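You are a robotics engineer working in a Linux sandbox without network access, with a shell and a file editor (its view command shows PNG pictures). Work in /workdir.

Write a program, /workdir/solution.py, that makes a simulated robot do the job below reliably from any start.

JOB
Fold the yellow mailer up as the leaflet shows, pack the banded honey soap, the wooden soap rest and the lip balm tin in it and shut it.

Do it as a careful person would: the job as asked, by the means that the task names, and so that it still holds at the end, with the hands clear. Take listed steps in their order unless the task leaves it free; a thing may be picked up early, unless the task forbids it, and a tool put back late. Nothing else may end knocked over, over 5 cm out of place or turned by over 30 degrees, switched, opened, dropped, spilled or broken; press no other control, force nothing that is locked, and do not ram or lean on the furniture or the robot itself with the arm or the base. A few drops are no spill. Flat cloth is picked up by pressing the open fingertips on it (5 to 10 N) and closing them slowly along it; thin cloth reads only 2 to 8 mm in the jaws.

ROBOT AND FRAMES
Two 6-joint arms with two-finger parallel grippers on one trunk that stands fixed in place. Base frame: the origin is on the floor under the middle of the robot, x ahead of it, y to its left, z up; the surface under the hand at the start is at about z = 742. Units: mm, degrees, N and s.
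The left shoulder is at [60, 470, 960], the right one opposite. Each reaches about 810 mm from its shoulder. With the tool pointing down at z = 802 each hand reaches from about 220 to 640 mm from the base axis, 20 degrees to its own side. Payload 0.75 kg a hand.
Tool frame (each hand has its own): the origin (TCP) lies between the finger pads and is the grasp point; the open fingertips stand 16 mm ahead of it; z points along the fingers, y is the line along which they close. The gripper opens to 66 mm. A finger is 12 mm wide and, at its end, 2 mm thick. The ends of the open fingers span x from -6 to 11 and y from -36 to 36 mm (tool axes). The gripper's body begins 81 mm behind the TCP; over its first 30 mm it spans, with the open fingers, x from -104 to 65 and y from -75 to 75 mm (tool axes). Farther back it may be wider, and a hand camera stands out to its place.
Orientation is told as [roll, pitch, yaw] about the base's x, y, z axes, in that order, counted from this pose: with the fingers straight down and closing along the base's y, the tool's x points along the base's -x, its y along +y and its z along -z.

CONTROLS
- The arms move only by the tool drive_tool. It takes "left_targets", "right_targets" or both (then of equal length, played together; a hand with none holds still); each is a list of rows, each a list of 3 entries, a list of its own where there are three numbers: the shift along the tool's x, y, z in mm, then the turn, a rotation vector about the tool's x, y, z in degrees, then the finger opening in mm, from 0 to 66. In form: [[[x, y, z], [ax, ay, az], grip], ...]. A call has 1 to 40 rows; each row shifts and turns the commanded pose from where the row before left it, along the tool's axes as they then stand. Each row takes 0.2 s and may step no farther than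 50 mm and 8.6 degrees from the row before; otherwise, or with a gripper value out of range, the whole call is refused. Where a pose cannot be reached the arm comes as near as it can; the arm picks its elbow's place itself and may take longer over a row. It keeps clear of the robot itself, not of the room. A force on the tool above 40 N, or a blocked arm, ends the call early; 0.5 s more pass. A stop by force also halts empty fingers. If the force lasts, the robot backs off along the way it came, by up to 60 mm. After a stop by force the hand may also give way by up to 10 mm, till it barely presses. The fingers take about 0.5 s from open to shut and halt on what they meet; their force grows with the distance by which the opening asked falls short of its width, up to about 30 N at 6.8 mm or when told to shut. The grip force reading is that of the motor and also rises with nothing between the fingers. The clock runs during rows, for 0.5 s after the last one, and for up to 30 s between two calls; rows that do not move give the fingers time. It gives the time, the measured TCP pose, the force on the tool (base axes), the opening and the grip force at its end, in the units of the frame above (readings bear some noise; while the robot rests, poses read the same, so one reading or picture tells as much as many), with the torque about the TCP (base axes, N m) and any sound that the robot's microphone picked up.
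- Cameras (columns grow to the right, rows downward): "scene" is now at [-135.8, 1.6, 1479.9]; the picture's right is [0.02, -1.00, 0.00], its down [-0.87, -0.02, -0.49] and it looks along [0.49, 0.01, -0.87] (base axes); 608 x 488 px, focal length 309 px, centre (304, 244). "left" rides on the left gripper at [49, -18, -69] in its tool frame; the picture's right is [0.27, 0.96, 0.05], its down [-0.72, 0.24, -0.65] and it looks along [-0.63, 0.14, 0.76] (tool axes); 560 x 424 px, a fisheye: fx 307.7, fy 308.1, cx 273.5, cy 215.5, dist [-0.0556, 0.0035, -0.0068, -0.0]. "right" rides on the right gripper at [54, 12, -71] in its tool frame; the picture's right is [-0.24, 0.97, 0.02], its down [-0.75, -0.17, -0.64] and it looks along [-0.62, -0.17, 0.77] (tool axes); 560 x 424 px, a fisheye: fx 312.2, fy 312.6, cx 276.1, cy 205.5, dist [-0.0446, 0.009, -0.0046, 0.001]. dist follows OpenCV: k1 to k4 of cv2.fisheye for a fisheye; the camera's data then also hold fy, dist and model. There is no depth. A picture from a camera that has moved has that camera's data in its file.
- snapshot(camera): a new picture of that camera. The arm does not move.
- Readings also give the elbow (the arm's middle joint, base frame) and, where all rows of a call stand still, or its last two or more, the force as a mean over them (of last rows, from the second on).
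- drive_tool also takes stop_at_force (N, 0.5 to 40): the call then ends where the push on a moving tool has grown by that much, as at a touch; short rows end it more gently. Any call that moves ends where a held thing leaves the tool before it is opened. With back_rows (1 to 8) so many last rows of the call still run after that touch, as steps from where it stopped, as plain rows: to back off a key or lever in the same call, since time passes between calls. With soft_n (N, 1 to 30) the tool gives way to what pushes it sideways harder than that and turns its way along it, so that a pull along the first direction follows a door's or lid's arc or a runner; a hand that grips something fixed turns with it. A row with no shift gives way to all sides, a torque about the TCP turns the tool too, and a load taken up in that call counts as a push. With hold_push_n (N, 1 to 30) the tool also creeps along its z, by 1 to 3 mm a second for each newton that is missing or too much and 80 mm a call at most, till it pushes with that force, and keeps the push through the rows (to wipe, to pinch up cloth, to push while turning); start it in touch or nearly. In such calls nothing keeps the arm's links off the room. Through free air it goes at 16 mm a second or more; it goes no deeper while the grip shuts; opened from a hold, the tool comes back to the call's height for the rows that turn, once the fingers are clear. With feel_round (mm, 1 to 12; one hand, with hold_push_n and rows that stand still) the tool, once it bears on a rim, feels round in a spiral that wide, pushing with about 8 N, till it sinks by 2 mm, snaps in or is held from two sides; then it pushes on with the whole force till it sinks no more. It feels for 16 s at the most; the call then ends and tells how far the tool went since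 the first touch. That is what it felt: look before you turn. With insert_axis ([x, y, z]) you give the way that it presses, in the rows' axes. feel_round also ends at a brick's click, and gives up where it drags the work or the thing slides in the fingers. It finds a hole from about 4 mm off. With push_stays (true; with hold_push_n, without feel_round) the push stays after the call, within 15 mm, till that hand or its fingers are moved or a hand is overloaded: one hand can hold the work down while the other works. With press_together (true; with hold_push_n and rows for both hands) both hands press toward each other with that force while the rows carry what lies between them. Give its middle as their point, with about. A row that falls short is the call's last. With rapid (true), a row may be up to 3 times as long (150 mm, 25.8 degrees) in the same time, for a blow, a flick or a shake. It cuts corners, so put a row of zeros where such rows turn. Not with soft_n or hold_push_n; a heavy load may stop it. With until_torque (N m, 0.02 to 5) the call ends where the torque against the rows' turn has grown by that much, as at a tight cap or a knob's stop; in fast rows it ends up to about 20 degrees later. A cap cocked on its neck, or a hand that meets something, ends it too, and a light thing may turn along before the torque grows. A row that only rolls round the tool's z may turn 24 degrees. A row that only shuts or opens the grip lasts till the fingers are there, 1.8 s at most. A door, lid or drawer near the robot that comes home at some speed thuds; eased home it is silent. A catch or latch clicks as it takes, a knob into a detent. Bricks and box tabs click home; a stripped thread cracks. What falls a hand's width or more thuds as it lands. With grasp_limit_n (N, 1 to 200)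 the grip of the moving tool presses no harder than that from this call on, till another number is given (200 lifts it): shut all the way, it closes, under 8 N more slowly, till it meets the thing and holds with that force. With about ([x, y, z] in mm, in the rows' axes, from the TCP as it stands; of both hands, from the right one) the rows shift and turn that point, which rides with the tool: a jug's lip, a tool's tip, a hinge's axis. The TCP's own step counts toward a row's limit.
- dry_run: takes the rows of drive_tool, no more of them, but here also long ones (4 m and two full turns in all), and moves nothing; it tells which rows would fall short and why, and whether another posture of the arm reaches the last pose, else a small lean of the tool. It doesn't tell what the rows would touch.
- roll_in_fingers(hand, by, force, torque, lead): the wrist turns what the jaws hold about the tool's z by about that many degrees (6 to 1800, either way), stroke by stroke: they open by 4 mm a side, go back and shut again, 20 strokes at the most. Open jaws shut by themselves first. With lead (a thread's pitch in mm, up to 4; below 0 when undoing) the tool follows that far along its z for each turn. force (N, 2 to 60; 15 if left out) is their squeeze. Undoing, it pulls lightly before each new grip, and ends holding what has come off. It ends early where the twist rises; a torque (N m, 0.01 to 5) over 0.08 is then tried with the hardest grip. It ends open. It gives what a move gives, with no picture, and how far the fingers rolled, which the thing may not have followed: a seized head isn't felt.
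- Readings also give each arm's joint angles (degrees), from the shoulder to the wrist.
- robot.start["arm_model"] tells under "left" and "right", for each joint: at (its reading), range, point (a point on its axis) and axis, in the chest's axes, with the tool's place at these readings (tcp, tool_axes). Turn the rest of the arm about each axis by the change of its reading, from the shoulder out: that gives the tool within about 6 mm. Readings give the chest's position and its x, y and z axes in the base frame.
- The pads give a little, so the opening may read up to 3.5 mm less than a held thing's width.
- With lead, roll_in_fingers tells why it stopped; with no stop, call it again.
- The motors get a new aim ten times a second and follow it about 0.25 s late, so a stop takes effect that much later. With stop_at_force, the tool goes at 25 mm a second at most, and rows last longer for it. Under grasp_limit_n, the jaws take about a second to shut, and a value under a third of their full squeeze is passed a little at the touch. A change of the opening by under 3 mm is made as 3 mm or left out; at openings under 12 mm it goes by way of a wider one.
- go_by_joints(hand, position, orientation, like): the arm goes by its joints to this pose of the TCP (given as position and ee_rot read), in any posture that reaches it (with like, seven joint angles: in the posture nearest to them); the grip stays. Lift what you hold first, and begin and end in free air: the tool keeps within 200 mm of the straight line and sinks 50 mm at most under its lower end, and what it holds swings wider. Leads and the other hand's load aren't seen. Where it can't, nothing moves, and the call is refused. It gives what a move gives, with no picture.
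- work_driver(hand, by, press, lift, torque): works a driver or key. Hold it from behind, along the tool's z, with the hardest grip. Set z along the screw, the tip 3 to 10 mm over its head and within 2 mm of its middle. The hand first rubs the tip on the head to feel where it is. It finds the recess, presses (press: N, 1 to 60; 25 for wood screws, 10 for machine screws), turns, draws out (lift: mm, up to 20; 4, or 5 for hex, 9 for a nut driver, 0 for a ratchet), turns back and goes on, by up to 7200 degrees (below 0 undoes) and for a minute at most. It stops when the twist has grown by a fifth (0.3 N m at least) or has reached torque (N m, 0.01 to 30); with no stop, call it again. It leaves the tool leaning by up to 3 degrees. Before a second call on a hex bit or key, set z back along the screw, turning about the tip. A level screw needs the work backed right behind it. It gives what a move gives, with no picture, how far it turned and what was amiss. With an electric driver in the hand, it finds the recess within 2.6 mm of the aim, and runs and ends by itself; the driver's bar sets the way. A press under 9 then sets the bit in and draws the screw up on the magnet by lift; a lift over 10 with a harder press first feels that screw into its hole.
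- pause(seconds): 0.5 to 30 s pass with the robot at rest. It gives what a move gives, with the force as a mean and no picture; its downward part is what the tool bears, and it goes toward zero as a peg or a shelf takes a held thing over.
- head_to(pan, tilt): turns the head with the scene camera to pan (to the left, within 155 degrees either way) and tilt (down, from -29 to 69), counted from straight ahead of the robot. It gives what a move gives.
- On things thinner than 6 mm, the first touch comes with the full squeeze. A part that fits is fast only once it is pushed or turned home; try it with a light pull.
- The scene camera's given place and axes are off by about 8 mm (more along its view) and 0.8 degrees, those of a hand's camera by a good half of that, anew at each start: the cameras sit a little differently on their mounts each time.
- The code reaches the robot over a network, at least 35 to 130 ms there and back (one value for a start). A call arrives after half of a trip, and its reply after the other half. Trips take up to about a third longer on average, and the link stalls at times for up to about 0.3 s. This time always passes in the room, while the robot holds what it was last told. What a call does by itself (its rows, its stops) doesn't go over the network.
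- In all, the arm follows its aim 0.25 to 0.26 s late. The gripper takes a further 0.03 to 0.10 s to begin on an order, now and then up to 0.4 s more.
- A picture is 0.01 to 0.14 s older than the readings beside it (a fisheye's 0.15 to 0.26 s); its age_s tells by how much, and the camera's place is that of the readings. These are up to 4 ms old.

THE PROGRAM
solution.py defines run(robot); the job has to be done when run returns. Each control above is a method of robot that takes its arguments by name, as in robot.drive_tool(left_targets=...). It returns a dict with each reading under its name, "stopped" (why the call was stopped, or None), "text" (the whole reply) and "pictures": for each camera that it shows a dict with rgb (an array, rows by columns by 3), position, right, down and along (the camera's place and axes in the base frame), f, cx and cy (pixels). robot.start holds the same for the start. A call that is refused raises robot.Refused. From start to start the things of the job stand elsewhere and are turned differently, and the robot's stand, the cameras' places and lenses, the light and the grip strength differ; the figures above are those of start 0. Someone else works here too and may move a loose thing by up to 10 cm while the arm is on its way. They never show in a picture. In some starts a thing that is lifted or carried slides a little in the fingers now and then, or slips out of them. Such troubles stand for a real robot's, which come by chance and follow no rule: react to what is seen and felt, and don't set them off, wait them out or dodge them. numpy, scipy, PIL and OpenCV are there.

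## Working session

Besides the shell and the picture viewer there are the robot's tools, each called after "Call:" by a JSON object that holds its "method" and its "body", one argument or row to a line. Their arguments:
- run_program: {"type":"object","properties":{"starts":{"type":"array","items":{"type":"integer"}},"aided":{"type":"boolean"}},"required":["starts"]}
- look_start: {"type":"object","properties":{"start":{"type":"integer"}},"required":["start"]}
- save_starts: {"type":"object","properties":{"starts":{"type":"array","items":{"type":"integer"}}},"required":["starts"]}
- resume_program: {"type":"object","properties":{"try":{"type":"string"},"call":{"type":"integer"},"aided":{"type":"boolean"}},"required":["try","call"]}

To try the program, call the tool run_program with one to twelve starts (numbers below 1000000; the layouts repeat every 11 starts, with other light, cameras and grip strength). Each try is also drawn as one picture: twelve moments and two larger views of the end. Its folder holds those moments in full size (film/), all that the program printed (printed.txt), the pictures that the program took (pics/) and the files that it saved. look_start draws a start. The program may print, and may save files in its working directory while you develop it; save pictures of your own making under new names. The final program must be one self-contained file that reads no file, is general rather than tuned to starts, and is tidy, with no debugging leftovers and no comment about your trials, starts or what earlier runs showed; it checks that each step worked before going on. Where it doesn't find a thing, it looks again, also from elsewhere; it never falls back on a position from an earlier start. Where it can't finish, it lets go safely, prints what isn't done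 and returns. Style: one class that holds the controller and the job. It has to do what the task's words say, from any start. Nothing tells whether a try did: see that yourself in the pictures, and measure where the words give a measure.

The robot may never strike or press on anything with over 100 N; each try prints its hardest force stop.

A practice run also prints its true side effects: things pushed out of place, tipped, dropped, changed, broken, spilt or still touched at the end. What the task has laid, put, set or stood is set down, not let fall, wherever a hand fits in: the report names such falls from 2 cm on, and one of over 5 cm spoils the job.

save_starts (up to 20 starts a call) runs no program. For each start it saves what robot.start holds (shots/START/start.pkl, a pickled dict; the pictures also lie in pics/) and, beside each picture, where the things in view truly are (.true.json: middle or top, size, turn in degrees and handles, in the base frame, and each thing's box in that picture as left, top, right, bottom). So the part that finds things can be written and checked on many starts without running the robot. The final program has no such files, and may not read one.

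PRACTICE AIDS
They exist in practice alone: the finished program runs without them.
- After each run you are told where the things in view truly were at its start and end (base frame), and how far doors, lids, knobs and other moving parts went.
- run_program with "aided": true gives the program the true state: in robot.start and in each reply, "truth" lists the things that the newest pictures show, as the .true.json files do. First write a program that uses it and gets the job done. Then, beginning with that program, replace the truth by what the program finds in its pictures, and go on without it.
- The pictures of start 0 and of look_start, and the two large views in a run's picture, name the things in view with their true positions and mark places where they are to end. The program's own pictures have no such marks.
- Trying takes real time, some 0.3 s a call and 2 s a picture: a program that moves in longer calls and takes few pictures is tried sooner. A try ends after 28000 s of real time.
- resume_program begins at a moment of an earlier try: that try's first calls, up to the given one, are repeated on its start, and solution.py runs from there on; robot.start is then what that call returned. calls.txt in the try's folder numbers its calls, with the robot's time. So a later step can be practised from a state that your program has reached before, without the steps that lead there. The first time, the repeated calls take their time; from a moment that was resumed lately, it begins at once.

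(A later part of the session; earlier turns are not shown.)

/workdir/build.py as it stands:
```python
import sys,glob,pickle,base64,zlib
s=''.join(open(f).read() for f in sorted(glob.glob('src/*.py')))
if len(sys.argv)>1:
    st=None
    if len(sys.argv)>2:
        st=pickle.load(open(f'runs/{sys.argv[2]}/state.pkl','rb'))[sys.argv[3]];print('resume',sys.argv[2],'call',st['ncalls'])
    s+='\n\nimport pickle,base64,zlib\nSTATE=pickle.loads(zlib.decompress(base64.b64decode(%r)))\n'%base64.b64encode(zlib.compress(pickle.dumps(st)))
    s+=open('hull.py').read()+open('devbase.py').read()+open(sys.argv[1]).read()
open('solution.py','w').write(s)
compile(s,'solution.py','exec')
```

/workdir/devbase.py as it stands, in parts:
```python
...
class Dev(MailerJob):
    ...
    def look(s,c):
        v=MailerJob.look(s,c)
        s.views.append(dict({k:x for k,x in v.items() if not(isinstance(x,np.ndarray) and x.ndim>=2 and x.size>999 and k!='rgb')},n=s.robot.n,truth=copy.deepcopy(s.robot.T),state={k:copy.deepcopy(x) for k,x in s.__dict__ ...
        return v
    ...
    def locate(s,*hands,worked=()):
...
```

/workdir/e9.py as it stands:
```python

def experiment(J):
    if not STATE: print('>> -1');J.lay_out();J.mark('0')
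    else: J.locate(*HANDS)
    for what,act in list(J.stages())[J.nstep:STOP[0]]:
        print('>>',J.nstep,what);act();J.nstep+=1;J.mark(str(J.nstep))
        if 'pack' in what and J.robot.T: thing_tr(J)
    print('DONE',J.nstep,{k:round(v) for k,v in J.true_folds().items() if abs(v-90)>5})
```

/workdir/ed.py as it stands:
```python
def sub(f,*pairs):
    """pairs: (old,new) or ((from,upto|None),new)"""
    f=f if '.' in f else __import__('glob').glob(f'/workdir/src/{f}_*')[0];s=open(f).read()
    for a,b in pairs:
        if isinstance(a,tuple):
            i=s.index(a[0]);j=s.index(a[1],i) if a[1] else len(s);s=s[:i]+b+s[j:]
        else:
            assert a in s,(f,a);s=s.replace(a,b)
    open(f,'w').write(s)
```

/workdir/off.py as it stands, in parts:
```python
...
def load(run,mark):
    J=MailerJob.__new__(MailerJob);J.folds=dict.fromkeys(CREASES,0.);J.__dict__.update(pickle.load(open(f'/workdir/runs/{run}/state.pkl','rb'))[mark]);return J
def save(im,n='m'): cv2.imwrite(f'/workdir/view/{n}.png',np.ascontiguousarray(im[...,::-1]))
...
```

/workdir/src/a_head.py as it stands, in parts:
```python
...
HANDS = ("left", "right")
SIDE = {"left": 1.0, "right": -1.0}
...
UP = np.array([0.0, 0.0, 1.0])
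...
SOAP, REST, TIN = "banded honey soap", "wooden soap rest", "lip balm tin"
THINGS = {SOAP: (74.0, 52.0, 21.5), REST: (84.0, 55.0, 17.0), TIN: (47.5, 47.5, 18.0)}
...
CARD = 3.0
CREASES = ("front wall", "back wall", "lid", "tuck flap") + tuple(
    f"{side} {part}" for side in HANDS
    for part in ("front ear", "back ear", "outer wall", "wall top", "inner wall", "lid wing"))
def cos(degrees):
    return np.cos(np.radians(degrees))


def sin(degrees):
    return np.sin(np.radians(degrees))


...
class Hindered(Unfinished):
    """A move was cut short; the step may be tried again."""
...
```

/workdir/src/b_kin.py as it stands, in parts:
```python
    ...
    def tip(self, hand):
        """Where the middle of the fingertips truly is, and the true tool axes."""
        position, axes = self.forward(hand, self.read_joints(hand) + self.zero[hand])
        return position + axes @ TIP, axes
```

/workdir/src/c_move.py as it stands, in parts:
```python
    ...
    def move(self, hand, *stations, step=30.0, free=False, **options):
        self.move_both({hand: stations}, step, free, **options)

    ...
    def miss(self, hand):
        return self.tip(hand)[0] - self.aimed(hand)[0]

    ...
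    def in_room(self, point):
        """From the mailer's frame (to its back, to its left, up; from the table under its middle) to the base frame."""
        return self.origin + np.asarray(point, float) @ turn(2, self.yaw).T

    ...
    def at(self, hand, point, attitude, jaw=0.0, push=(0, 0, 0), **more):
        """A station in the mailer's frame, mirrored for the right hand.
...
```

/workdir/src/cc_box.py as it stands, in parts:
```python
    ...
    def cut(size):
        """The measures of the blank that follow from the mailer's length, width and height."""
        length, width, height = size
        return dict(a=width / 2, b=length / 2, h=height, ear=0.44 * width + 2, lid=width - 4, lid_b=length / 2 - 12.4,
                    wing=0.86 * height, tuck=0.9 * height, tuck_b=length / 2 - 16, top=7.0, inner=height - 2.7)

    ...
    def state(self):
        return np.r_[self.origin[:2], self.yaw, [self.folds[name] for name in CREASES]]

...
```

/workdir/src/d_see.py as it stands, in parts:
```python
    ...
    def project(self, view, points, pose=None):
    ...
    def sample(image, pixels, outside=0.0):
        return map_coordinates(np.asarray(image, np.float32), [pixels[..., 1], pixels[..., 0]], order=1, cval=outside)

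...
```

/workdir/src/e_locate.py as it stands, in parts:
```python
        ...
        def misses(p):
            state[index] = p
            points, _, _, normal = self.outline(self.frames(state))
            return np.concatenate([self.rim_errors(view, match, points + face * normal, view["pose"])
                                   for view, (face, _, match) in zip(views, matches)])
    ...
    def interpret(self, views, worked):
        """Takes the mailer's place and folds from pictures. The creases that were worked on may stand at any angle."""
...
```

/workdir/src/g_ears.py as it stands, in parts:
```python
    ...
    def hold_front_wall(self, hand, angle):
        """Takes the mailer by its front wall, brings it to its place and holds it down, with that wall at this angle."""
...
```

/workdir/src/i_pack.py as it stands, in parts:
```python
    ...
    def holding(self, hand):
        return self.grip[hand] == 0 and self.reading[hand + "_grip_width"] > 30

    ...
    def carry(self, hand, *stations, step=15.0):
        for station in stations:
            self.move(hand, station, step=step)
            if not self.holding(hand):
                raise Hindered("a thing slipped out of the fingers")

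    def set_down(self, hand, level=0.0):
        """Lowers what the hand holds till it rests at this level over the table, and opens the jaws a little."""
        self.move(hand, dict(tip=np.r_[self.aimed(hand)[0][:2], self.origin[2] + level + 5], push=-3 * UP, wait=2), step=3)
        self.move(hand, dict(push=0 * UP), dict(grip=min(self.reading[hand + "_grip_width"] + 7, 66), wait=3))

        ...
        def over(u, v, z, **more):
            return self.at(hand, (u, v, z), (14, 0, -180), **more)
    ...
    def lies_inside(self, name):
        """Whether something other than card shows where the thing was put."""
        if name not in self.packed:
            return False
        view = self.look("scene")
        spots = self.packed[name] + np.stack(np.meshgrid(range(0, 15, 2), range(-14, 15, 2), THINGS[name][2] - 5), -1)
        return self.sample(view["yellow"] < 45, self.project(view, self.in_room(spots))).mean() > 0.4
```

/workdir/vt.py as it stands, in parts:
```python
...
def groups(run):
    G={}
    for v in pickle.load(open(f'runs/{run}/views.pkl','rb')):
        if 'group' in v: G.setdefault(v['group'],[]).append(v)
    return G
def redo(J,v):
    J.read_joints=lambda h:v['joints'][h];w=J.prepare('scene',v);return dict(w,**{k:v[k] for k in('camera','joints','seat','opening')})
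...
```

```bash
cd /workdir; ./s 061_start1 8 9 200 | head -48; echo; ./s 061_start4 8 8 200 | head -24
```

```text
>> 8 lock the left side
289 back_wall: R[21 -106 26] m[1 -3 -3] F[2 2 2] g2:29 <fp0/rbe -1,fm27/rfe 2,fm0/rbe 0> box[0 -3 0] y-1 bw=90 low=44
291 loc a0.75 390,-1,2 fw85 bw90 low44 lwt0 row46 rwt0 VERR fw85/89
293 roll_side: L[-5 114 72] m[1 3 -2] F[-2 4 3] g65:0 <fp0/liw 2> liw=12 low=90 lwt=57
294 roll_side: L[-3 100 49] m[3 -1 1] F[0 0 2] g66:0 <fp0/liw 1> lwt=97
295 roll_side: L[-6 90 13] m[0 0 -1] F[1 -1 3] g36:0 <fp0/liw 1,fm0/low -1> liw=52 lwt=99
 !! 296 drive_tool ['stopped in row 10 (left hand): the held thing left the tool']
297 lock_side: L[-9 104 13] m[-3 1 -1] F[1 -1 -1] g10:1 <fp0/liw 0,fm0/lfe 2,fm0/low -1,fm51/lwt 3> box[-1 2 0] y0 lfe=90 liw=100 lwt=80
 !! 298 drive_tool ['heard: click, click']
298 lock_side: L[-17 108 12] m[-11 5 -8] F[0 0 0] g10:1 <fp0/liw 0,fm0/lfe 3,fm0/low 0,fm45/lwt 3> box[-6 5 0] y1 lbe=89 lwt=82
299 lock_side: L[-14 104 12] m[-8 1 -4] F[-1 3 0] g10:0 <fp0/liw 1,fm0/lfe 2,fm0/low -1,fm45/lwt 2> box[-3 2 0] y1 
303 _wall_top: L[-14 96 61] m[-2 -3 0] F[0 -2 14] g0:22 <fp0/lwt 1,fp0/liw 1,fm0/lwt 1,fm0/liw 1> box[-4 1 0] y1 liw=87 lwt=94
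308 loc a0.86 387,0,3 fw88 bw91 row45 rwt0
>> 9 lock the right side
310 ront_wall: L[-53 56 33] m[-2 0 -1] F[-1 2 1] g2:28 <fp0/fw -1,fm0/fw 0> box[-2 0 0] y1 
311 ront_wall: L[-53 56 32] m[-1 0 -2] F[0 1 8] g2:29 <fp0/fw 0,fm0/fw -1> 
313 loc a0.63 386,2,2 fw93 bw91 row44 rwt-9 VERR fw93/89
315 roll_side: R[-5 -113 72] m[1 -2 -2] F[-1 -1 0] g66:0 box[0 -2 0] y1 row=38
316 roll_side: R[-4 -104 45] m[1 -3 -3] F[-2 -2 2] g66:0 box[0 -2 0] y1 
317 roll_side: R[-4 -90 12] m[2 0 -2] F[0 0 1] g36:0 <fp0/rbe 3> box[0 -2 0] y1 
318 lock_side: R[-4 -105 11] m[2 -1 -3] F[2 2 -2] g10:0 <fm0/rfe 1> box[0 -2 0] y1 
319 lock_side: R[-10 -111 12] m[-4 -8 -8] F[1 0 1] g10:0 <fp0/row 1,fm0/rfe 2> box[0 -2 0] y1 rfe=83 row=36
320 lock_side: R[-11 -111 11] m[-5 -8 -9] F[-1 -1 0] g10:0 <fp0/row 1,fm0/rfe 2> box[0 -2 0] y1 row=33
321 lock_side: R[-12 -112 11] m[-6 -9 -9] F[0 0 1] g9:0 <fp0/row 1,fm57/fw 2,fm0/rfe 1> box[0 -2 0] y1 
322 lock_side: R[-11 -111 11] m[-5 -8 -9] F[2 1 2] g10:0 <fp0/row 1,fm0/rfe 3> box[0 -2 0] y0 
323 lock_side: R[-12 -111 10] m[-6 -8 -9] F[1 1 2] g10:0 <fp0/row 1,fm0/rfe 2> box[0 -2 0] y0 
324 lock_side: R[-11 -111 11] m[-5 -8 -9] F[0 0 1] g9:0 <fp0/row 1,fm0/rfe 1> box[0 -2 0] y0 
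324 HINDERED: the right side wall's tabs did not click home
325 back_off: L[-52 55 28] m[0 1 -4] F[-1 0 0] g24:0 box[0 -2 0] y0 
326 back_off: R[-9 -111 9] m[2 0 -1] F[2 2 -1] g24:0 <fp0/row 1> box[-2 -9 0] y1 row=27
327 back_off: L[-45 55 125] m[0 0 -3] F[1 0 -2] g24:0 box[-2 -9 0] y1 
328 back_off: L[-41 265 217] m[-1 -1 2] F[2 -1 0] g24:0 box[-2 -9 0] y1 
330 back_off: R[1 -111 106] m[2 0 -3] F[1 1 -2] g24:0 <cam90/tf 0> box[-2 -10 0] y1 row=33
331 back_off: R[-61 -262 217] m[1 0 2] F[2 2 0] g24:0 box[-2 -10 0] y1 
336 loc a0.78 385,-8,3 fw89 bw91 VERR row90/33 rwt90/1 riw90/1
339 loc a0.84 385,-8,3 fw89 bw91 row15 rwt21 riw20 VERR row15/33 rwt21/1 riw20/1
RETRY locking the right side wall
341 ront_wall: L[-48 59 32] m[3 3 -2] F[2 -4 -2] g2:29 <fp0/fw 0,fm0/fw -1> box[4 1 1] y1 t1 
342 ront_wall: L[-48 60 32] m[3 3 -2] F[2 -4 4] g2:29 <fp0/fw 1,fm15/fw -1> box[4 2 1] y0 t1 
344 loc a0.71 389,-3,3 fw92 bw91 row35 rwt-9
346 roll_side: R[-4 -115 72] m[2 -4 -2] F[-2 -2 1] g66:0 box[-1 -3 1] y0 t1 
347 roll_side: R[-3 -104 47] m[3 -3 -2] F[-1 -2 1] g66:0 box[-1 -2 1] y0 t1 
348 roll_side: R[-4 -93 13] m[2 -2 -1] F[1 0 1] g36:0 <fp0/rfe 2> box[-1 -2 1] y0 t1 rfe=87
349 lock_side: R[-3 -107 12] m[3 -4 -2] F[2 2 -1] g10:0 <fp0/row 3,fm0/rfe 0,fm0/rbe 1> box[-1 -2 1] y0 t1 rfe=91
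350 lock_side: R[-11 -111 11] m[-5 -8 -9] F[0 0 1] g10:0 <fp0/rfe 3,fp0/row 2,fm0/rfe 3,fm27/rbe 3> box[-2 -3 0] y0 t1 rbe=89 rfe=82 row=29
351 lock_side: R[-9 -112 12] m[-4 -9 -8] F[1 1 0] g9:0 <fp0/rfe 3,fp0/row 2,fm0/rfe 2,fm27/rbe 2> box[-1 -3 0] y0 t1 row=33
352 lock_side: R[-10 -112 13] m[-4 -9 -7] F[0 0 0] g10:0 <fp0/row 1,fm0/rfe 3,fm27/rbe 2> box[-1 -3 1] y0 t1 
353 lock_side: R[-11 -112 12] m[-5 -9 -8] F[0 0 1] g10:0 <fp0/row 2,fm0/rfe 3> box[-2 -3 0] y0 t1 

>> 8 lock the left side
271 back_wall: R[24 -101 27] m[1 -4 -2] F[3 3 2] g2:32 <fp0/rbe -1,fm0/rbe 0> box[0 -3 0] y-1 bw=90 low=44 rbe=90
273 loc a0.72 389,-6,1 fw84 bw90 low44 lwt-7 row45 rwt3 VERR fw84/88
275 roll_side: L[-7 104 76] m[-1 1 -1] F[-2 3 0] g66:0 low=38
276 roll_side: L[-5 92 50] m[0 -1 0] F[1 -1 1] g66:0 
277 roll_side: L[-8 85 11] m[-2 1 -3] F[-1 1 1] g36:0 <fm0/low 3> 
278 lock_side: L[-7 97 11] m[-1 0 -3] F[2 -3 -2] g10:0 <fp0/lfe 2> 
279 lock_side: L[-12 104 12] m[-6 6 -8] F[0 1 0] g10:0 <fp0/lfe 1,fm0/low 1> lfe=86
280 lock_side: L[-12 105 12] m[-6 8 -8] F[-1 1 1] g10:0 <fp0/lfe 2,fm0/low 1> lfe=83
281 lock_side: L[-11 105 11] m[-5 8 -9] F[-1 2 1] g9:0 <fp0/lfe 1,fm0/low 1> low=34
282 lock_side: L[-11 106 11] m[-5 9 -9] F[0 1 1] g9:0 <fp0/lfe 1,fm0/low 1> low=32
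283 lock_side: L[-11 106 12] m[-5 9 -8] F[0 1 2] g10:0 <fp0/lfe 1,fm0/low 1> 
284 lock_side: L[-10 104 13] m[-4 6 -7] F[1 -1 1] g10:0 <fm0/lfe 3> box[0 2 0] y0 
284 HINDERED: the left side wall's tabs did not click home
285 back_off: L[-8 102 13] m[2 -2 0] F[2 -3 0] g24:0 <fm0/low 1> box[0 2 0] y-1 
286 back_off: R[25 -96 26] m[0 -1 -1] F[2 3 -1] g24:0 box[0 2 0] y-1 
287 back_off: R[31 -98 123] m[-2 -2 -3] F[0 -1 -2] g24:0 box[0 2 0] y-1 
288 back_off: R[-61 -263 216] m[-2 0 1] F[0 2 -1] g24:0 box[0 2 0] y-1 bw=79
290 back_off: L[-3 102 112] m[-2 1 -1] F[-1 0 -2] g24:0 box[0 2 0] y-1 
291 back_off: L[-52 266 217] m[-2 -1 2] F[2 -2 1] g24:0 box[0 2 0] y-1 
296 loc a0.75 389,-4,0 fw83 bw79 row45 rwt1 VERR fw83/88 low90/33 lwt90/1 liw90/1
299 loc a0.87 389,-4,0 fw83 bw79 low35 lwt12 liw-14 row45 rwt1 VERR fw83/88
RETRY locking the left side wall
301 ront_wall: R[-52 -51 38] m[1 -1 2] F[-3 -4 3] g2:32 <fp0/fw -1,fm0/fw 0> 
```

```bash
cd /workdir && ./s 061_start0 8 9 260 | head -24; sed -n '280,296p' runs/061_start0/calls.txt | cut -c1-150; ls runs/061_start0/pics | tail -40 | head -16 | tr '\n' ' '; cat mont.py p
```

```text
>> 8 lock the left side
258 back_wall: R[26 -107 26] m[0 -4 -4] F[2 3 2] g2:30 <fp0/rbe -1,fm0/rbe 0> box[1 -3 0] y-2 bw=90 rbe=89
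260 loc a0.60 378,-5,-2 fw80 bw90 low45 lwt-7 row45 rwt2 VERR fw80/89
261 roll_side: L[-2 236 77] m[4 6 -1] F[-1 6 6] g65:0 <fp6/liw -1> box[3 -3 0] y-1 low=39
262 roll_side: L[-4 108 77] m[2 0 -1] F[-3 4 3] g66:0 <fp0/liw 0> box[2 -5 0] liw=27 low=90 lwt=40 rbe=91
263 roll_side: L[-5 97 49] m[0 -1 -2] F[0 1 3] g66:0 <fp0/liw 0> box[1 -4 0] liw=25 lwt=89
264 roll_side: L[-6 87 12] m[0 -3 -2] F[0 0 4] g36:1 <fp0/liw -1,fm0/low 1> box[1 -3 0] liw=53 lwt=99
265 lock_side: L[-6 101 13] m[0 -1 -1] F[1 -1 -2] g11:5 <fp0/liw -1,fm0/low 0> box[-1 -1 0] y-1 lfe=90 liw=108 lwt=70
266 lock_side: L[-12 106 11] m[-6 3 -9] F[0 -1 1] g10:0 <fp0/liw 0,fm0/lfe 3,fm0/low 0> box[-4 3 0] y-1 liw=101 lwt=79 rbe=88
 !! 267 drive_tool ['heard: click, click']
267 lock_side: L[-13 105 11] m[-7 3 -9] F[0 -1 1] g10:0 <fp0/liw -1,fm0/low 1> box[-4 2 0] lwt=80
268 lock_side: L[-10 103 9] m[-4 0 -6] F[-2 2 1] g10:0 <fp0/liw -1,fm0/low 0> box[-2 0 0] y-1 liw=99
272 _wall_top: L[-13 97 64] m[-1 -1 -1] F[0 -2 16] g0:22 <fp0/low 2,fp0/lwt 0,fp0/liw 0,fm0/low 2,fm0/lwt 0,fm0/liw 0> box[-2 0 0] y-1 liw=88 lwt=92
277 loc a0.79 375,-5,-2 fw88 bw90 row44 rwt2
>> 9 lock the right side
279 ront_wall: L[-58 55 35] m[0 -1 -2] F[1 -3 5] g2:30 <fp0/fw 0,fm0/fw -1> 
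280 ront_wall: L[-58 55 35] m[0 -1 -2] F[1 -1 9] g2:30 <fp0/fw 1,fm0/fw -1> 
282 loc a0.66 374,-4,-2 fw87 bw91 row45 rwt-8
283 roll_side: R[-2 -239 79] m[4 -9 2] F[-1 -6 6] g65:0 <fm0/riw 0> row=38
 !! 284 drive_tool ['stopped in row 17 (right hand): the arm was blocked']
284 HINDERED roll_side: L[-43 77 32] m[14 22 -4] F[1 3 0] g3:29 <fp0/fw 1,fm0/fw -1> R[44 -158 77] m[0 0 0] F[1 -1 2] g66:0 <fm3/riw 0> box[23 36 0] y10 rbe=104 rfe=104 riw=-107 row=91 rwt=27
 apart (121, 'cam', 'rail')
284 HINDERED: a hand was stopped on its way
285 back_off: L[-31 90 37] m[12 13 4] F[1 -2 -2] g24:1 <fp0/fw 1> box[20 77 0] y9 rfe=93 riw=-52 row=48 rwt=30
280 685.7 s drive_tool
281 685.7 s snapshot
282 685.8 s snapshot
283 690.6 s drive_tool
284 694.9 s drive_tool
285 696.2 s drive_tool
286 697.4 s drive_tool
287 699.8 s drive_tool
288 702.8 s drive_tool
289 704.4 s go_by_joints
290 706.9 s drive_tool
291 710.9 s drive_tool
292 714.0 s go_by_joints
293 716.2 s drive_tool
294 716.2 s snapshot
295 716.3 s snapshot
296 716.3 s snapshot
317_scene.json 317_scene.png 318_right.json 318_right.png 330_scene.json 330_scene.png 331_left.json 331_left.png 332_right.json 332_right.png 333_scene.json 333_scene.png 334_left.json 334_left.png 335_right.json 335_right.png import sys
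from PIL import Image, ImageDraw
def mont(files,out,cols=3,scale=1.0,rot=False,crop=None):
    ims=[]
    for f in files:
        im=Image.open(f).convert('RGB')
        if crop: im=im.crop(crop)
        if rot and 'scene' not in f: im=im.rotate(180)
        im=im.resize((int(im.width*scale),int(im.height*scale)),Image.LANCZOS)
        ImageDraw.Draw(im).text((3,3),'/'.join(f.split('/')[-3:]).replace('pics/',''),fill=(255,0,0))
        ims.append(im)
    w=max(i.width for i in ims);h=max(i.height for i in ims)
    W=Image.new('RGB',(w*min(cols,len(ims)),h*((len(ims)+cols-1)//cols)))
    for k,im in enumerate(ims): W.paste(im,((k%cols)*w,(k//cols)*h))
    W.save(out)
if __name__=='__main__':
    import argparse
    a=argparse.ArgumentParser();a.add_argument('files',nargs='+');a.add_argument('-o',default='view/m.png');a.add_argument('-c',type=int,default=3);a.add_argument('-s',type=float,default=1);a.add_argument('-r',action='store_true');a.add_argument('--crop',type=int,nargs=4)
    a=a.parse_args();mont(a.files,a.o,a.c,a.s,a.r,a.crop)
#!/bin/bash
n=$(ls -d /workdir/runs/* | tail -1 | sed 's/_.*//')
for d in ${n}_*; do echo "## $d"; sed 's/  */ /g; s/\[ /[/g' $d/printed.txt | cut -c1-${1:-260}; done
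```

```bash
cd /workdir && python3 - <<'E'
from ed import sub
sub('h',(("        def finger(outer, inner, out=0.0):","        self.move(hand, finger(85, 180)"),'''        def outside(v, z, **more):
            return self.at(hand, (-6, b + v, z), (10, 5, -180), 33, grip=66, **more)

        def finger(outer, inner):
            return outside(h * cos(outer) + radius * cos(inner) + 3 * sin(inner), h * sin(outer) + radius * sin(inner) + 3 - 2 * cos(inner))
        slopes, spans = np.cumsum([self.folds[hand + part] for part in SIDE_CREASES]), np.array([h, c["top"], c["inner"]])
        end, height = spans @ cos(slopes), spans @ sin(slopes)
        under = max(0.8 * height - 4, 8)
        self.move(hand, outside(end + 22, 125), outside(end + 22, under, step=15), free=True)
        if self.miss(hand)[2] > 5:
            raise Hindered("the fingers came down on the side wall")
        self.move(hand, outside(0.8 * end, under + 4), *[finger(*angles) for angles in ((45, 70), (62, 100), (72, 130), (80, 160))], step=8)
'''))
sub('a',('''CARD = 3.0
''','''CARD = 3.0
SIDE_CREASES = (" outer wall", " wall top", " inner wall")
'''))
sub('k',('''[hand + part for part in (" outer wall", " wall top", " inner wall")]''','[hand + part for part in SIDE_CREASES]'),
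("            self.folds[creases[2]] = 10\n",""),
('''                self.hold_front_wall(holder, 88)
            else:
                if not 85 <= self.folds["front wall"] <= 90:''','''                self.hold_front_wall(holder, 88)
            else:
                if not 80 <= self.folds["front wall"] <= 91:'''))
sub('e',('''            left = misses(least_squares(lambda p: np.r_[misses(p), (p - first[index]) / 8], state[index],
                                        loss="cauchy", f_scale=reach / 5, max_nfev=8).x)
''','''            left = misses(least_squares(lambda p: np.r_[damped(misses(p), reach / 5), (p - first[index]) / 10], state[index], max_nfev=8).x)
'''),
('''        loose = [name for name in CREASES if name in self.loose or name in worked]
''','''        held = set() if len(views) > 2 else {"front wall"}
        loose = [name for name in CREASES if name in self.loose - held or name in worked]
'''))
sub('a',('''class Unfinished''','''def damped(errors, scale):
    """Errors for a fit, with those well over the scale counting for little."""
    return np.sign(errors) * scale * np.sqrt(np.log1p((errors / scale) ** 2))


class Unfinished'''))
E
cat vt.py
```

```text
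from off import *
import time
from multiprocessing import Pool
ab=lambda n:''.join(w[0] for w in n.split()) if n!='lid' else n
W=['front wall','back wall'];EARS=[f'{s} {e} ear' for s in HANDS for e in('front','back')]
SID=[f'{s} {e}' for s in HANDS for e in('outer wall','wall top')];LID=['lid','tuck flap','left lid wing','right lid wing']
def groups(run):
    G={}
    for v in pickle.load(open(f'runs/{run}/views.pkl','rb')):
        if 'group' in v: G.setdefault(v['group'],[]).append(v)
    return G
def redo(J,v):
    J.read_joints=lambda h:v['joints'][h];w=J.prepare('scene',v);return dict(w,**{k:v[k] for k in('camera','joints','seat','opening')})
def draw(J,vs):
    out=[]
    for v in vs:
        st=np.r_[J.origin[:2],J.yaw,[J.folds[n] for n in CREASES]];_,px,_,sh,fr=J.edges(v,J.frames(st));k=4 if v['camera']=='scene' else 2
        im=cv2.resize(v['rgb'],None,fx=k,fy=k,interpolation=cv2.INTER_CUBIC)
        for p,f in zip(px[sh],fr[sh]): cv2.circle(im,tuple(np.round((p+.5)*k-.5).astype(int).tolist()),1,(255,0,0) if f else (0,0,255),-1)
        c=np.clip((px.mean(0)*k).astype(int),300,np.array(im.shape[1::-1])-300);im=im[c[1]-300:c[1]+300,c[0]-280:c[0]+280];out.append(im if k==4 else im[::-1,::-1])
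    return np.hstack(out)
def test(run,show=()):
    J=load(run,'0');J.model=J.make_model();G=groups(run);o=f'## {run}\n';ims=[];E=[];prev=dict(J.folds)
    for g,vs in G.items():
        v=vs[0];k=v['step'];T=v['truth'];tf={n:T[n]['now'] for n in CREASES if n in T}
        J.origin,J.yaw=v['state']['origin'].copy(),v['state']['yaw'];J.folds=dict(v['state']['folds'])
        last=g==max(x for x in G if G[x][0]['step']==k) and len(vs)==3
        worked={0:W,1:W[:1]+EARS[::2],2:['right back ear'],3:['right front ear'],4:['left back ear'],5:['left front ear'],6:['right outer wall'],7:['left outer wall'],13:['left lid wing'],14:['right lid wing'],15:LID[:2]}.get(k,[]) if last or k==15 else []
        J.loose=W if k<6 else W+SID if k<8 else [] if k<13 else LID[:2]
        for c in worked: J.folds[c]={0:58,1:85 if 'wall' in c else -30,6:45,7:45,13:102,14:102,15:J.folds[c]}.get(k,92)
        if k in(3,5): J.folds[W[0]]=75
        if k in(6,7): J.folds[W[0]]=88 if last else 80;worked=worked+W[:1]*last
        if k==8: J.folds.update(tf)
        if show and g not in show: continue
        vs=[redo(J,x) for x in vs];t=time.time();n=J.interpret(vs,worked);t=time.time()-t
        m=T['yellow mailer'];e=J.origin-m['centre']-v['toff'][0];ey=J.yaw-m['yaw']-90-v['toff'][1]
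        E.append([*e[:2],ey,t]);x=(f"({e[0]:.1f} {e[1]:.1f} y{ey:.1f})" if max(abs(e[0]),abs(e[1]),2*abs(ey))>2.5 else '')+' '.join(f'{ab(c)}{J.folds[c]:.0f}/{tf[c]:.0f}' for c in tf if abs(J.folds[c]-tf[c])>(2.5 if c in W else 6))+(f' n{n:.2f}' if n<.7 else '')
        if x: o+=f'{k}/{g} {x}; '
        if g in show: ims.append(draw(J,vs))
    if ims: save(np.vstack([np.pad(i,((0,0),(0,1680-i.shape[1]),(0,0))) for i in ims]))
    return o+f'\n mean {np.mean(E,0)} sd {np.std(E,0)}'
if __name__=='__main__':
    if sys.argv[-1].isdigit(): print(test(sys.argv[1],list(map(int,sys.argv[2:]))))
    else: print(*Pool(2).map(test,sys.argv[1:]),sep='\n')
```

```bash
cd /workdir && python3 - <<'E'
from ed import sub
sub('vt.py',(("        last=g==max","        if show and g not"),"        worked=v['worked'];J.loose=set(v['loose'])\n        if v['toff'] is None or v['state']['zero']['left'][3]!=J.zero['left'][3]: continue\n"))
E
OMP_NUM_THREADS=1 timeout 550 python3 vt.py 061_start0 061_start1 061_start2 061_start4 | cut -c1-1500
```

```text
## 061_start0
2/180 fw89/87; 8/260 lwt-7/1 liw10/1 n0.61; 9/282 rwt-8/1 riw10/1 n0.65; 9/296 (-481.1 152.7 y-277.2)fw87/90 bw103/90 row90/28 rwt90/30 riw90/-49 n0.00; 9/299 (-481.1 128.7 y-277.2)fw87/90 bw103/90 row0/28 rwt0/30 riw0/-49 n0.00; 9/313 (-479.1 -21.3 y62.8)fw87/90 bw103/90 row90/15 rwt90/28 riw90/-53 n0.00; 9/316 (-479.1 2.7 y62.8)fw87/90 bw103/90 row0/15 rwt0/28 riw0/-53 n0.00; 9/329 (-479.1 -21.3 y62.8)fw87/90 bw103/90 row90/15 rwt90/28 riw90/-53 n0.00; 9/332 (-479.1 -21.3 y62.8)fw87/90 bw103/90 row85/15 rwt0/28 riw0/-53 n0.00; 
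 mean [-111.3    8.1  -11.4    0.3] sd [201.8  39.   79.9   0.2]
## 061_start1
3/215 lfe-33/-26; 3/224 lfe-33/-26; 4/229 lfe-33/-26; 7/287 lwt0/7; 8/291 lwt-0/7 liw10/1; 9/313 rwt-9/1 riw10/1 n0.63; 9/336 rfe92/84 row90/33 rwt90/1 riw90/1; 9/339 rfe92/84 row14/33 rwt27/1 riw15/1; 9/344 (-0.1 2.9 y0.2)rfe92/84 rwt-8/1 riw10/1 n0.70; 9/367 rfe92/83 row90/33 rwt90/1 riw90/1; 9/370 rfe92/83 row13/33 rwt29/1 riw21/1; 9/375 (0.6 3.4 y-0.5)rfe92/83 rwt-9/1 riw10/1; 9/398 fw86/89 rfe92/84 row90/33 rwt90/1 riw90/1; 9/401 fw85/89 rfe92/84 row16/33 rwt32/1; 
 mean [0.2 0.5 0.  0.4] sd [0.5 1.2 0.3 0.2]
## 061_start2
3/179 (0.6 2.6 y-0.4)lfe-43/-32; 3/188 lfe-43/-32; 4/193 lfe-43/-32; 4/202 lfe-43/-34; 5/207 lfe-43/-30; 8/255 lwt-8/1 liw10/1; 9/277 rwt-8/1 riw10/1 n0.66; 9/300 fw338/89 rfe92/83 row90/33 rwt90/4 riw90/6 n0.56; 9/303 fw336/89 rfe92/83 rwt20/4 riw-11/6 n0.69; 9/316 fw337/89 rfe92/83 row90/33 rwt90/4 riw90/6 n0.57; 9/319 fw336/89 rfe92/83 rwt-6/4 riw18/6 n0.67; 9/332 fw336/89 rfe92/83 row90/33 rwt90/4 riw90/6 n0.56; 9/335 fw336/89 rfe92/83 rwt-4/4 riw13/6 n0.67; 
 mean [-0.5  0.3 -0.1  0.4] sd [0.8 0.9 0.2 0.2]
## 061_start4
5/225 lfe-42/-35; 8/273 lwt-7/1 liw10/1; 8/296 fw83/88 lfe92/84 low90/33 lwt90/1 liw90/1; 8/299 fw82/88 lfe92/84 low21/33 lwt21/1 liw14/1; 8/307 lfe92/85 lwt-7/1 liw10/1; 8/311 lfe92/85 lwt-10/1 liw10/1; 8/334 fw84/90 lfe92/84 low90/31 lwt90/1 liw90/1; 8/337 fw84/90 lfe92/84 lwt8/1; 8/345 lfe92/84 lwt-8/1 liw10/1; 8/349 lfe92/84 lwt-9/1 liw10/1; 8/372 fw85/90 lfe92/83 low90/26 lwt90/1 liw90/1; 8/375 fw85/90 lfe92/83 liw7/1; 
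 mean [ 0.2 -0.5 -0.1  0.4] sd [0.5 1.  0.3 0.2]
```

```bash
cd /workdir && python3 - <<'E'
from ed import sub
sub('e',('''        self.origin, self.yaw, self.folds = np.r_[state[:2], self.origin[2]], state[2], dict(zip(CREASES, state[3:]))
        return agreed
''','''        self.adopt(state)
        return agreed
'''),
(("        views, before = [self.look",None),'''        views, before = [self.look(camera) for camera in ("scene",) + hands], self.state()
        self.agreed = self.interpret(views, worked)
        if self.agreed < 0.4:
            places = [np.r_[x, y, yaw, before[3:]] for x in range(260, 561, 50) for y in range(-250, 251, 50) for yaw in range(-60, 61, 20)]
            self.adopt(max(places, key=partial(self.cover, views)))
            self.interpret(views, ())
        moved = np.linalg.norm(self.origin[:2] - before[:2]) > 15
        if self.agreed < 0.6 or moved:
            self.agreed = self.interpret(views, worked)
        if self.agreed < 0.3:
            self.adopt(before)
            raise Hindered("the mailer was lost from sight")
        if moved and len(hands) < 2:
            raise Hindered("the mailer is not where the hand was to hold it")
        return views[0]
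'''))
sub('cc',('''    def frames(self, state):''','''    def adopt(self, state):
        self.origin, self.yaw, self.folds = np.r_[state[:2], self.origin[2]], state[2], dict(zip(CREASES, state[3:]))

    def frames(self, state):'''))
sub('k',('''            self.locate(*HANDS)
            if self.clicks >= clicks + 2 and self.agreed > 0.65:
                return True
            self.loose |= set(creases[:2])
            self.folds.update(zip(creases, (50, 45, 30)))
            self.locate(*HANDS, worked=creases)
''','''            self.locate(*HANDS, worked=creases[:1])
            if self.clicks >= clicks + 2 and self.folds[creases[0]] > 82:
                self.folds[creases[0]] = 90
                return True
            self.loose |= set(creases[:2])
            self.folds.update(dict.fromkeys(creases[1:], 0))
            self.locate(*HANDS, worked=creases[1:])
'''))
E
python3 build.py e9.py 061_start0 8; for s in 1 2 4; do python3 -c "
import pickle;print({k:v['ncalls'] for k,v in pickle.load(open('runs/061_start$s/state.pkl','rb')).items()})"; done
```

```text
resume 061_start0 call 256
{'0': 157, '1': 182, '2': 196, '3': 210, '4': 224, '5': 238, '6': 252, '7': 270, '8': 287, '9': 308}
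{'0': 121, '1': 146, '2': 160, '3': 174, '4': 188, '5': 202, '6': 216, '7': 234, '8': 251, '9': 272}
{'0': 139, '1': 164, '2': 178, '3': 192, '4': 206, '5': 220, '6': 234, '7': 252, '8': 269}
```

Call:
{"method": "resume_program", "body": {
  "try": "061_start0",
  "call": 256,
  "aided": true
}}

```text
start 0: the program ran to its end; ended at 890 s after 150 calls; force stops 0; side effects: none; picture: runs/062_start0/film.png
truly, at the start (base frame, mm): yellow mailer middle [333.0, -40.0, 744.0], turned -99.0 degrees; banded honey soap middle [450.0, 317.0, 753.0], turned 56.0 degrees; yellow mailer inside top [337.0, -41.0, 745.0], turned -99.0 degrees; wooden soap rest middle [491.0, -316.0, 751.0], turned 89.0 degrees; lip balm tin middle [370.0, -297.0, 752.0], turned -73.0 degrees; yellow mailer left outer wall middle [355.0, 95.0, 744.0], turned to -0.0 degrees (shut 90.0, open 0.0); yellow mailer left wall top middle [360.0, 128.0, 744.0], turned to 0.0 degrees (shut 90.0, open 0.0); yellow mailer left front ear middle [268.0, 99.0, 744.0], turned to -0.0 degrees (shut 90.0, open 0.0); yellow mailer left inner wall middle [365.0, 161.0, 744.0], turned to 0.0 degrees (shut 90.0, open 0.0); yellow mailer left back ear middle [438.0, 72.0, 744.0], turned to 0.0 degrees (shut 90.0, open 0.0); yellow mailer front wall middle [246.0, -26.0, 744.0], turned to 0.0 degrees (shut 90.0, open 0.0); yellow mailer back wall middle [419.0, -55.0, 744.0], turned to -0.0 degrees (shut 90.0, open 0.0); yellow mailer right inner wall middle [300.0, -242.0, 744.0], turned to 0.0 degrees (shut 90.0, open 0.0); yellow mailer right wall top middle [305.0, -209.0, 744.0], turned to 0.0 degrees (shut 90.0, open 0.0); yellow mailer right outer wall middle [311.0,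 -175.0, 744.0], turned to 0.0 degrees (shut 90.0, open 0.0); yellow mailer left lid wing middle [523.0, 47.0, 744.0], turned to 0.0 degrees (shut 90.0, open 0.0)
truly, at the end (base frame, mm): yellow mailer middle [362.0, -2.0, 744.0], turned -93.0 degrees; banded honey soap middle [369.0, 43.0, 756.0], turned -2.0 degrees; yellow mailer inside top [366.0, -2.0, 745.0], turned -93.0 degrees; wooden soap rest middle [365.0, -44.0, 754.0], turned 176.0 degrees; lip balm tin middle [367.0, -322.0, 752.0], turned -73.0 degrees; yellow mailer right lid wing middle [412.0, -122.0, 861.0], turned to 0.1 degrees (shut 90.0, open 0.0); yellow mailer left lid wing middle [425.0, 112.0, 861.0], turned to 0.1 degrees (shut 90.0, open 0.0); yellow mailer right wall top middle [356.0, -105.0, 805.0], turned to 91.5 degrees (shut 90.0, open 0.0); yellow mailer left wall top middle [367.0, 101.0, 805.0], turned to 92.0 degrees (shut 90.0, open 0.0); yellow mailer right outer wall middle [356.0, -108.0, 775.0], turned to 89.6 degrees (shut 90.0, open 0.0); yellow mailer left front ear middle [335.0, 103.0, 773.0], turned to 89.5 degrees (shut 90.0, open 0.0); yellow mailer left outer wall middle [367.0, 104.0, 775.0], turned to 89.6 degrees (shut 90.0, open 0.0); yellow mailer right inner wall middle [357.0, -101.0, 775.0], turned to 87.8 degrees (shut 90.0, open 0.0); yellow mailer left inner wall middle [367.0, 97.0, 775.0], turned to 87.3 degrees (shut 90.0, open 0.0); yellow mailer tuck flap middle [419.0, -5.0, 943.0], turned to -0.0 degrees (shut 90.0, open 0.0); yellow mailer lid middle [419.0, -5.0, 861.0], turned to -0.3 degrees (shut 90.0, open 0.0)
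truly, parts that move: yellow mailer left outer wall turns from 90 (shut) to 0 (open) degrees: -0 at the start, -2.7 to 90.5 on the way, 89.6 at the end; yellow mailer left wall top turns from 90 (shut) to 0 (open) degrees: 0 at the start, 0 to 99.2 on the way, 92 at the end; yellow mailer left front ear turns from 90 (shut) to 0 (open) degrees: -0 at the start, -77.2 to 172 on the way, 89.5 at the end; yellow mailer left inner wall turns from 90 (shut) to 0 (open) degrees: 0 at the start, 0 to 108.9 on the way, 87.3 at the end; yellow mailer left back ear turns from 90 (shut) to 0 (open) degrees: 0 at the start, -0.2 to 172 on the way, 89.5 at the end; yellow mailer front wall turns from 90 (shut) to 0 (open) degrees: 0 at the start, -23 to 160.7 on the way, 89.4 at the end; yellow mailer back wall turns from 90 (shut) to 0 (open) degrees: -0 at the start, -0 to 137.6 on the way, 90.3 at the end; yellow mailer right inner wall turns from 90 (shut) to 0 (open) degrees: 0 at the start, 0 to 100.4 on the way, 87.8 at the end
```

```bash
cd /workdir && ./s 062_start0 8 9 150 | grep -E "loc |!!|HIND" ; ./s 062_start0 10 12 190 | grep -vE "back_off" | head -70
```

```text
263 loc a0.61 378,-5,-1 fw86 bw90 low45 lwt2 row46 rwt1
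 !! 267 drive_tool ['stopped in row 11 (left hand): the held thing left the tool']
 !! 271 drive_tool ['heard: click, click']
281 loc a0.80 374,0,-2 fw89 bw90 low89 row43 rwt2
286 loc a0.61 373,2,-2 fw88 bw91 row42 rwt2
 !! 291 drive_tool ['stopped in row 11 (right hand): the held thing left the tool']
 !! 292 drive_tool ['heard: click, click']
303 loc a0.83 366,-2,-3 fw90 bw90 row88
>> 10 pack the banded honey soap
308 pin soap 0.72>0.87 [452. 315.] y55 w55 err[-1.4 -1.8] y-1 w55.0
313 pick: L[70 322 3] m[-1 1 -2] F[0 -1 1] g66:0 
314 pick: L[70 322 3] m[-1 1 -2] F[-1 0 2] g55:30 
315 pick: L[67 322 12] m[-4 1 -3] F[1 -1 -3] g55:30 
316 carry: L[70 320 39] m[-1 -1 -1] F[0 0 -3] g55:29 
317 carry: L[69 331 39] m[-1 0 -1] F[3 -1 -2] g55:30 
318 carry: L[-54 270 42] m[1 0 2] F[2 -2 -2] g55:30 
319 carry: L[-30 182 39] m[0 1 -1] F[0 1 0] g55:30 
320 carry: L[-24 157 90] m[1 2 -1] F[0 0 -3] g55:30 
321 carry: L[-11 42 89] m[0 2 -2] F[-2 3 -1] g55:30 
322 carry: L[3 41 80] m[0 1 -3] F[-3 3 -1] g55:30 
323 carry: L[5 42 50] m[2 2 -4] F[1 -1 0] g55:30 
324 carry: L[5 43 22] m[2 3 -3] F[0 0 -1] g55:30 
325 set_down: L[5 45 4] m[2 5 -4] F[-3 3 7] g55:30 <fp0/base 0,fm0/base 1,fm66/lwt 3,fm66/liw 3> 
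326 set_down: L[6 44 5] m[3 4 -3] F[-1 3 2] g62:0 <fp0/base 0,fm0/base 1,fm66/lwt 3,fm66/liw 3> box[0 3 0] y-1 
327 put_in: L[-47 130 108] m[3 0 2] F[1 -2 -1] g62:0 box[0 3 0] y-1 
331 loc a0.85 365,1,-3 lid1
 soap [3. 43. 12.] 0.0 0 rest [147. -309. 7.] 92.0 0 tin [24. -322. 8.] -70.0 0
>> 11 pack the wooden soap rest
337 pin rest 0.72>0.72 [494. -315.] y90 w58 err[0.4 1.2] y1 w57.0
339 pin rest 0.72>0.72 [494. -315.] y90 w58 err[0.4 1.2] y1 w57.0
344 pick: R[147 -307 6] m[0 0 1] F[0 1 2] g66:0 
345 pick: R[147 -308 5] m[0 0 0] F[0 1 1] g55:30 
346 pick: R[145 -308 13] m[-2 -1 -2] F[2 1 -2] g55:30 
347 carry: R[147 -307 40] m[-1 0 0] F[1 1 -2] g57:0 
 !! 348 drive_tool ['stopped in row 1 (right hand): the held thing left the tool']
349 carry: R[148 -319 40] m[0 -1 0] F[3 1 -1] g0:23 
349 HINDERED: a thing slipped out of the fingers
361 loc a0.82 365,0,-3 lid1
RETRY packing the wooden soap rest
366 pin rest 0.73>0.72 [490. -314.] y88 w58 err[-1.4 1.2] y1 w57.0
370 pick: R[142 -306 5] m[-1 0 0] F[-1 0 2] g66:0 
371 pick: R[143 -306 5] m[-1 0 0] F[-2 0 1] g55:30 
372 pick: R[142 -306 13] m[-1 0 -2] F[1 1 -2] g55:30 
373 carry: R[143 -305 39] m[0 2 -1] F[0 1 -3] g55:30 
374 carry: R[145 -316 40] m[1 1 0] F[4 2 -2] g55:30 
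375 carry: R[-52 -269 45] m[3 1 5] F[2 2 -2] g55:30 
376 carry: R[-28 -181 43] m[2 0 3] F[-1 -1 1] g55:30 
377 carry: R[-23 -155 96] m[2 0 4] F[0 0 -2] g55:30 
378 carry: R[-9 -41 92] m[2 -1 1] F[0 -2 0] g55:30 
379 carry: R[5 -39 85] m[2 1 2] F[-2 -2 0] g55:30 
380 carry: R[6 -40 55] m[3 0 2] F[0 1 0] g55:30 
381 carry: R[7 -40 26] m[4 0 1] F[0 1 1] g55:30 
382 set_down: R[7 -43 7] m[4 -3 -1] F[0 0 3] g55:30 <fp66/rwt 2,fp66/riw 2,fm0/base 3> 
383 set_down: R[7 -43 7] m[4 -3 -1] F[-1 -2 0] g62:0 <fp0/base 3,fp66/rwt 2,fp66/riw 2,fm0/base 2> box[1 -2 0] y0 
384 put_in: R[-47 -129 109] m[3 1 3] F[1 4 0] g62:0 box[1 -2 0] y0 
388 loc a0.83 364,-2,-3 lid1
RETRY packing the wooden soap rest
EXC Unfinished('the wooden soap rest was not found') [('step', 'MailerJob.step(s,what,a,done,**k)'), ('step', 'act()'), ('a', 'try: act()'), ('pack', 'raise Unfinished(f"the {name} was not f
. 
```

```bash
cd /workdir && cat > t.py <<'E'
from vt import *
G=groups('062_start0');J=load('062_start0','11');ims=[]
for g in (331,388):
    v=redo(J,G[g][0]);c=J.project(v,J.origin).astype(int)
    ims.append(np.hstack([cv2.resize(x[c[1]-50:c[1]+30,c[0]-55:c[0]+55],None,fx=5,fy=5,interpolation=cv2.INTER_CUBIC) for x in (v['rgb'],)]+[cv2.resize(G[g][k]['rgb'][::-1,::-1],(528,400)) for k in(1 if g==331 else 2,)]))
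    for vv in (43,-43,0):
        print(vv,[tuple(np.array([J.sample(v['colour'][...,k],J.project(v,J.in_room(np.array([[u,vv,20.]]))))[0] for k in range(3)]).astype(int).tolist()) for u in range(-20,50,8)])
save(np.vstack(ims))
E
python3 t.py
```

```text
43 [(161, 154, 87), (176, 175, 130), (137, 138, 120), (164, 170, 152), (120, 119, 101), (190, 197, 178), (186, 188, 148), (164, 157, 87), (162, 156, 97)]
-43 [(146, 127, 53), (146, 126, 50), (149, 129, 51), (149, 130, 52), (143, 124, 50), (133, 116, 49), (123, 107, 45), (117, 102, 44), (95, 80, 25)]
0 [(126, 111, 48), (130, 113, 46), (128, 110, 42), (126, 109, 43), (121, 105, 43), (113, 99, 41), (106, 91, 37), (102, 90, 38), (92, 79, 32)]
43 [(159, 153, 87), (190, 193, 156), (103, 100, 84), (139, 140, 122), (130, 130, 112), (183, 189, 171), (178, 178, 138), (159, 151, 85), (155, 151, 94)]
-43 [(56, 40, 9), (63, 46, 12), (68, 50, 16), (71, 55, 17), (83, 68, 28), (54, 36, 8), (60, 42, 10), (46, 28, 1), (80, 66, 32)]
0 [(105, 91, 37), (109, 95, 37), (106, 93, 35), (104, 90, 34), (97, 85, 34), (92, 81, 35), (86, 75, 32), (85, 75, 32), (87, 75, 32)]
```

View /workdir/view/m.png

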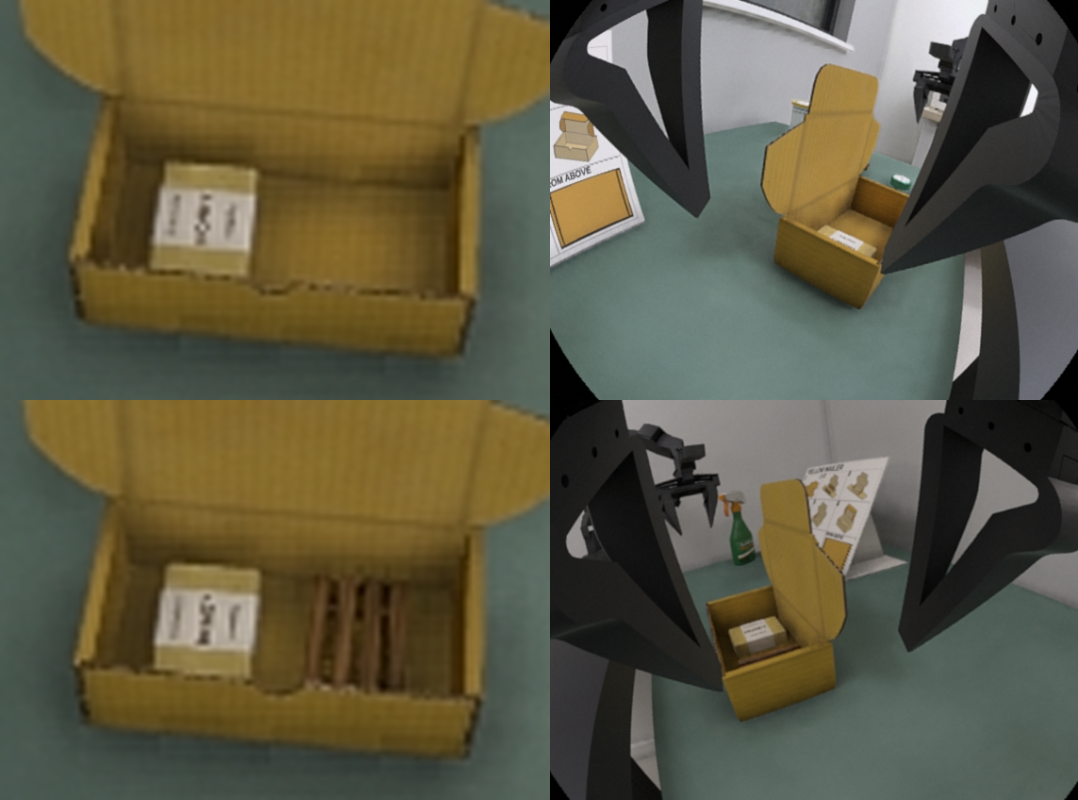

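```bash
cd /workdir && python3 - <<'E'
from ed import sub
sub('i',('''return self.grip[hand] == 0 and self.reading[hand + "_grip_width"] > 30''','''return self.reading[hand + "_grip_width"] > 30 and self.reading[hand + "_finger_force"] > 8 and self.grip[hand] == 0'''),
(('    def carry(','    def set_down'),'''    def carry(self, hand, *stations, step=20.0):
        self.move(hand, *stations, step=step)
        if not self.holding(hand):
            raise Hindered("a thing slipped out of the fingers")

'''),
(('        if name == TIN:\n            u, v, level','        def over('),'''        if name == TIN:
            u, v, level = 3, np.clip(SIDE[hand] * self.packed[REST], -v - 3, v + 3), CARD + THINGS[REST][2]
        elif name == REST and SIDE[hand] * self.packed[SOAP] > 0:
            v = -v

'''),
(('        self.carry(hand, dict(tip=tip + 25 * UP), step=8)','        self.move(hand, over(u - 8'),'''        path = [dict(tip=tip + 25 * UP, step=10)]
        if axes[0, 0] < 0.85 and abs(tip[1]) < 325:
            path.append(dict(tip=np.array([min(tip[0], 510), 325 * SIDE[hand], tip[2] + 25])))
        self.carry(hand, *path, over(-55, 270, 40), over(-30, c["b"] + 75, 40))
        path = [over(-25, c["b"] + 50, c["h"] + 30), over(u - 14, v, c["h"] + 30)]
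        for shift in (0, 6, -6, 12):
            self.carry(hand, *path, over(u + shift, v, c["h"] + 22, step=8), over(u + shift, v, c["h"] - 8, step=8))
            if self.miss(hand)[2] < 6:
                break
            path = []
        self.carry(hand, over(u + shift, v, level + 20), step=8)
        self.set_down(hand, level)
'''),
(('    def lies_inside',None),'''    def lies_inside(self, name):
        """Whether the thing shows in the mailer, by its colour against the card's. Notes how far to the left it lies."""
        view, c = self.locate(*HANDS), self.cut(self.size)
        u, v = np.mgrid[-24:c["a"] - 6:2.0, 14 - c["b"]:c["b"] - 14:2.0]
        pixels = self.project(view, self.in_room(np.stack([u, v, np.full_like(u, 24)], -1)))
        red, green, blue = (self.sample(layer, pixels) + 1 for layer in cv2.split(view["colour"]))
        card = np.median(view["colour"][view["card"]], 0)
        own = green / red < card[1] / card[0] - 0.07 if name == REST else (blue / red > card[2] / card[0] + 0.3) & (green > 70)
        if name == TIN:
            own &= np.abs(v - self.packed[SOAP]) > 30
        if own.sum() < 120:
            return False
        self.packed[name] = np.percentile(v[own], (15, 85)).mean()
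        return True
'''))
E
cat > t.py <<'E'
from vt import *
import json
G=groups('062_start0');J=load('062_start0','11')
for g in (303,331,388):
    v=redo(J,G[g][0]);J.locate=lambda*a:v;J.packed={SOAP:43}
    print(g,[(J.lies_inside(n),J.packed.get(n)) for n in THINGS],np.median(v["colour"][v["card"]], 0))
S={n:[] for n in THINGS}
for s in range(40):
    for f in glob.glob(f'shots/{s}/pics/*scene.true.json'):
        T=json.load(open(f));T=T if isinstance(T,list) else T['things']
        for t in T:
            if t['name'] in S: S[t['name']].append(t['centre'][1])
print({n:(len(y),min(y),max(y)) for n,y in S.items() if y})
E
python3 t.py; python3 build.py e9.py 062_start0 10
```

```text
303 [(False, 43), (False, None), (False, None)] [145.7 127.8  53. ]
331 [(True, np.float64(42.46830020561279)), (False, None), (False, None)] [145.7 129.   53. ]
388 [(True, np.float64(41.46830020561279)), (True, np.float64(-42.53169979438721)), (False, None)] [143.8 126.5  52.4]
{'banded honey soap': (40, 317.0, 524.0), 'wooden soap rest': (40, -347.0, -169.0), 'lip balm tin': (40, -301.0, -184.0)}
resume 062_start0 call 303
```

```bash
cd /workdir && python3 - <<'E'
from ed import sub
sub('k',('lambda: self.locate(*HANDS) and self.lies_inside(name))','partial(self.lies_inside, name))'))
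E
python3 build.py e9.py 062_start0 10
```

```text
resume 062_start0 call 303
```

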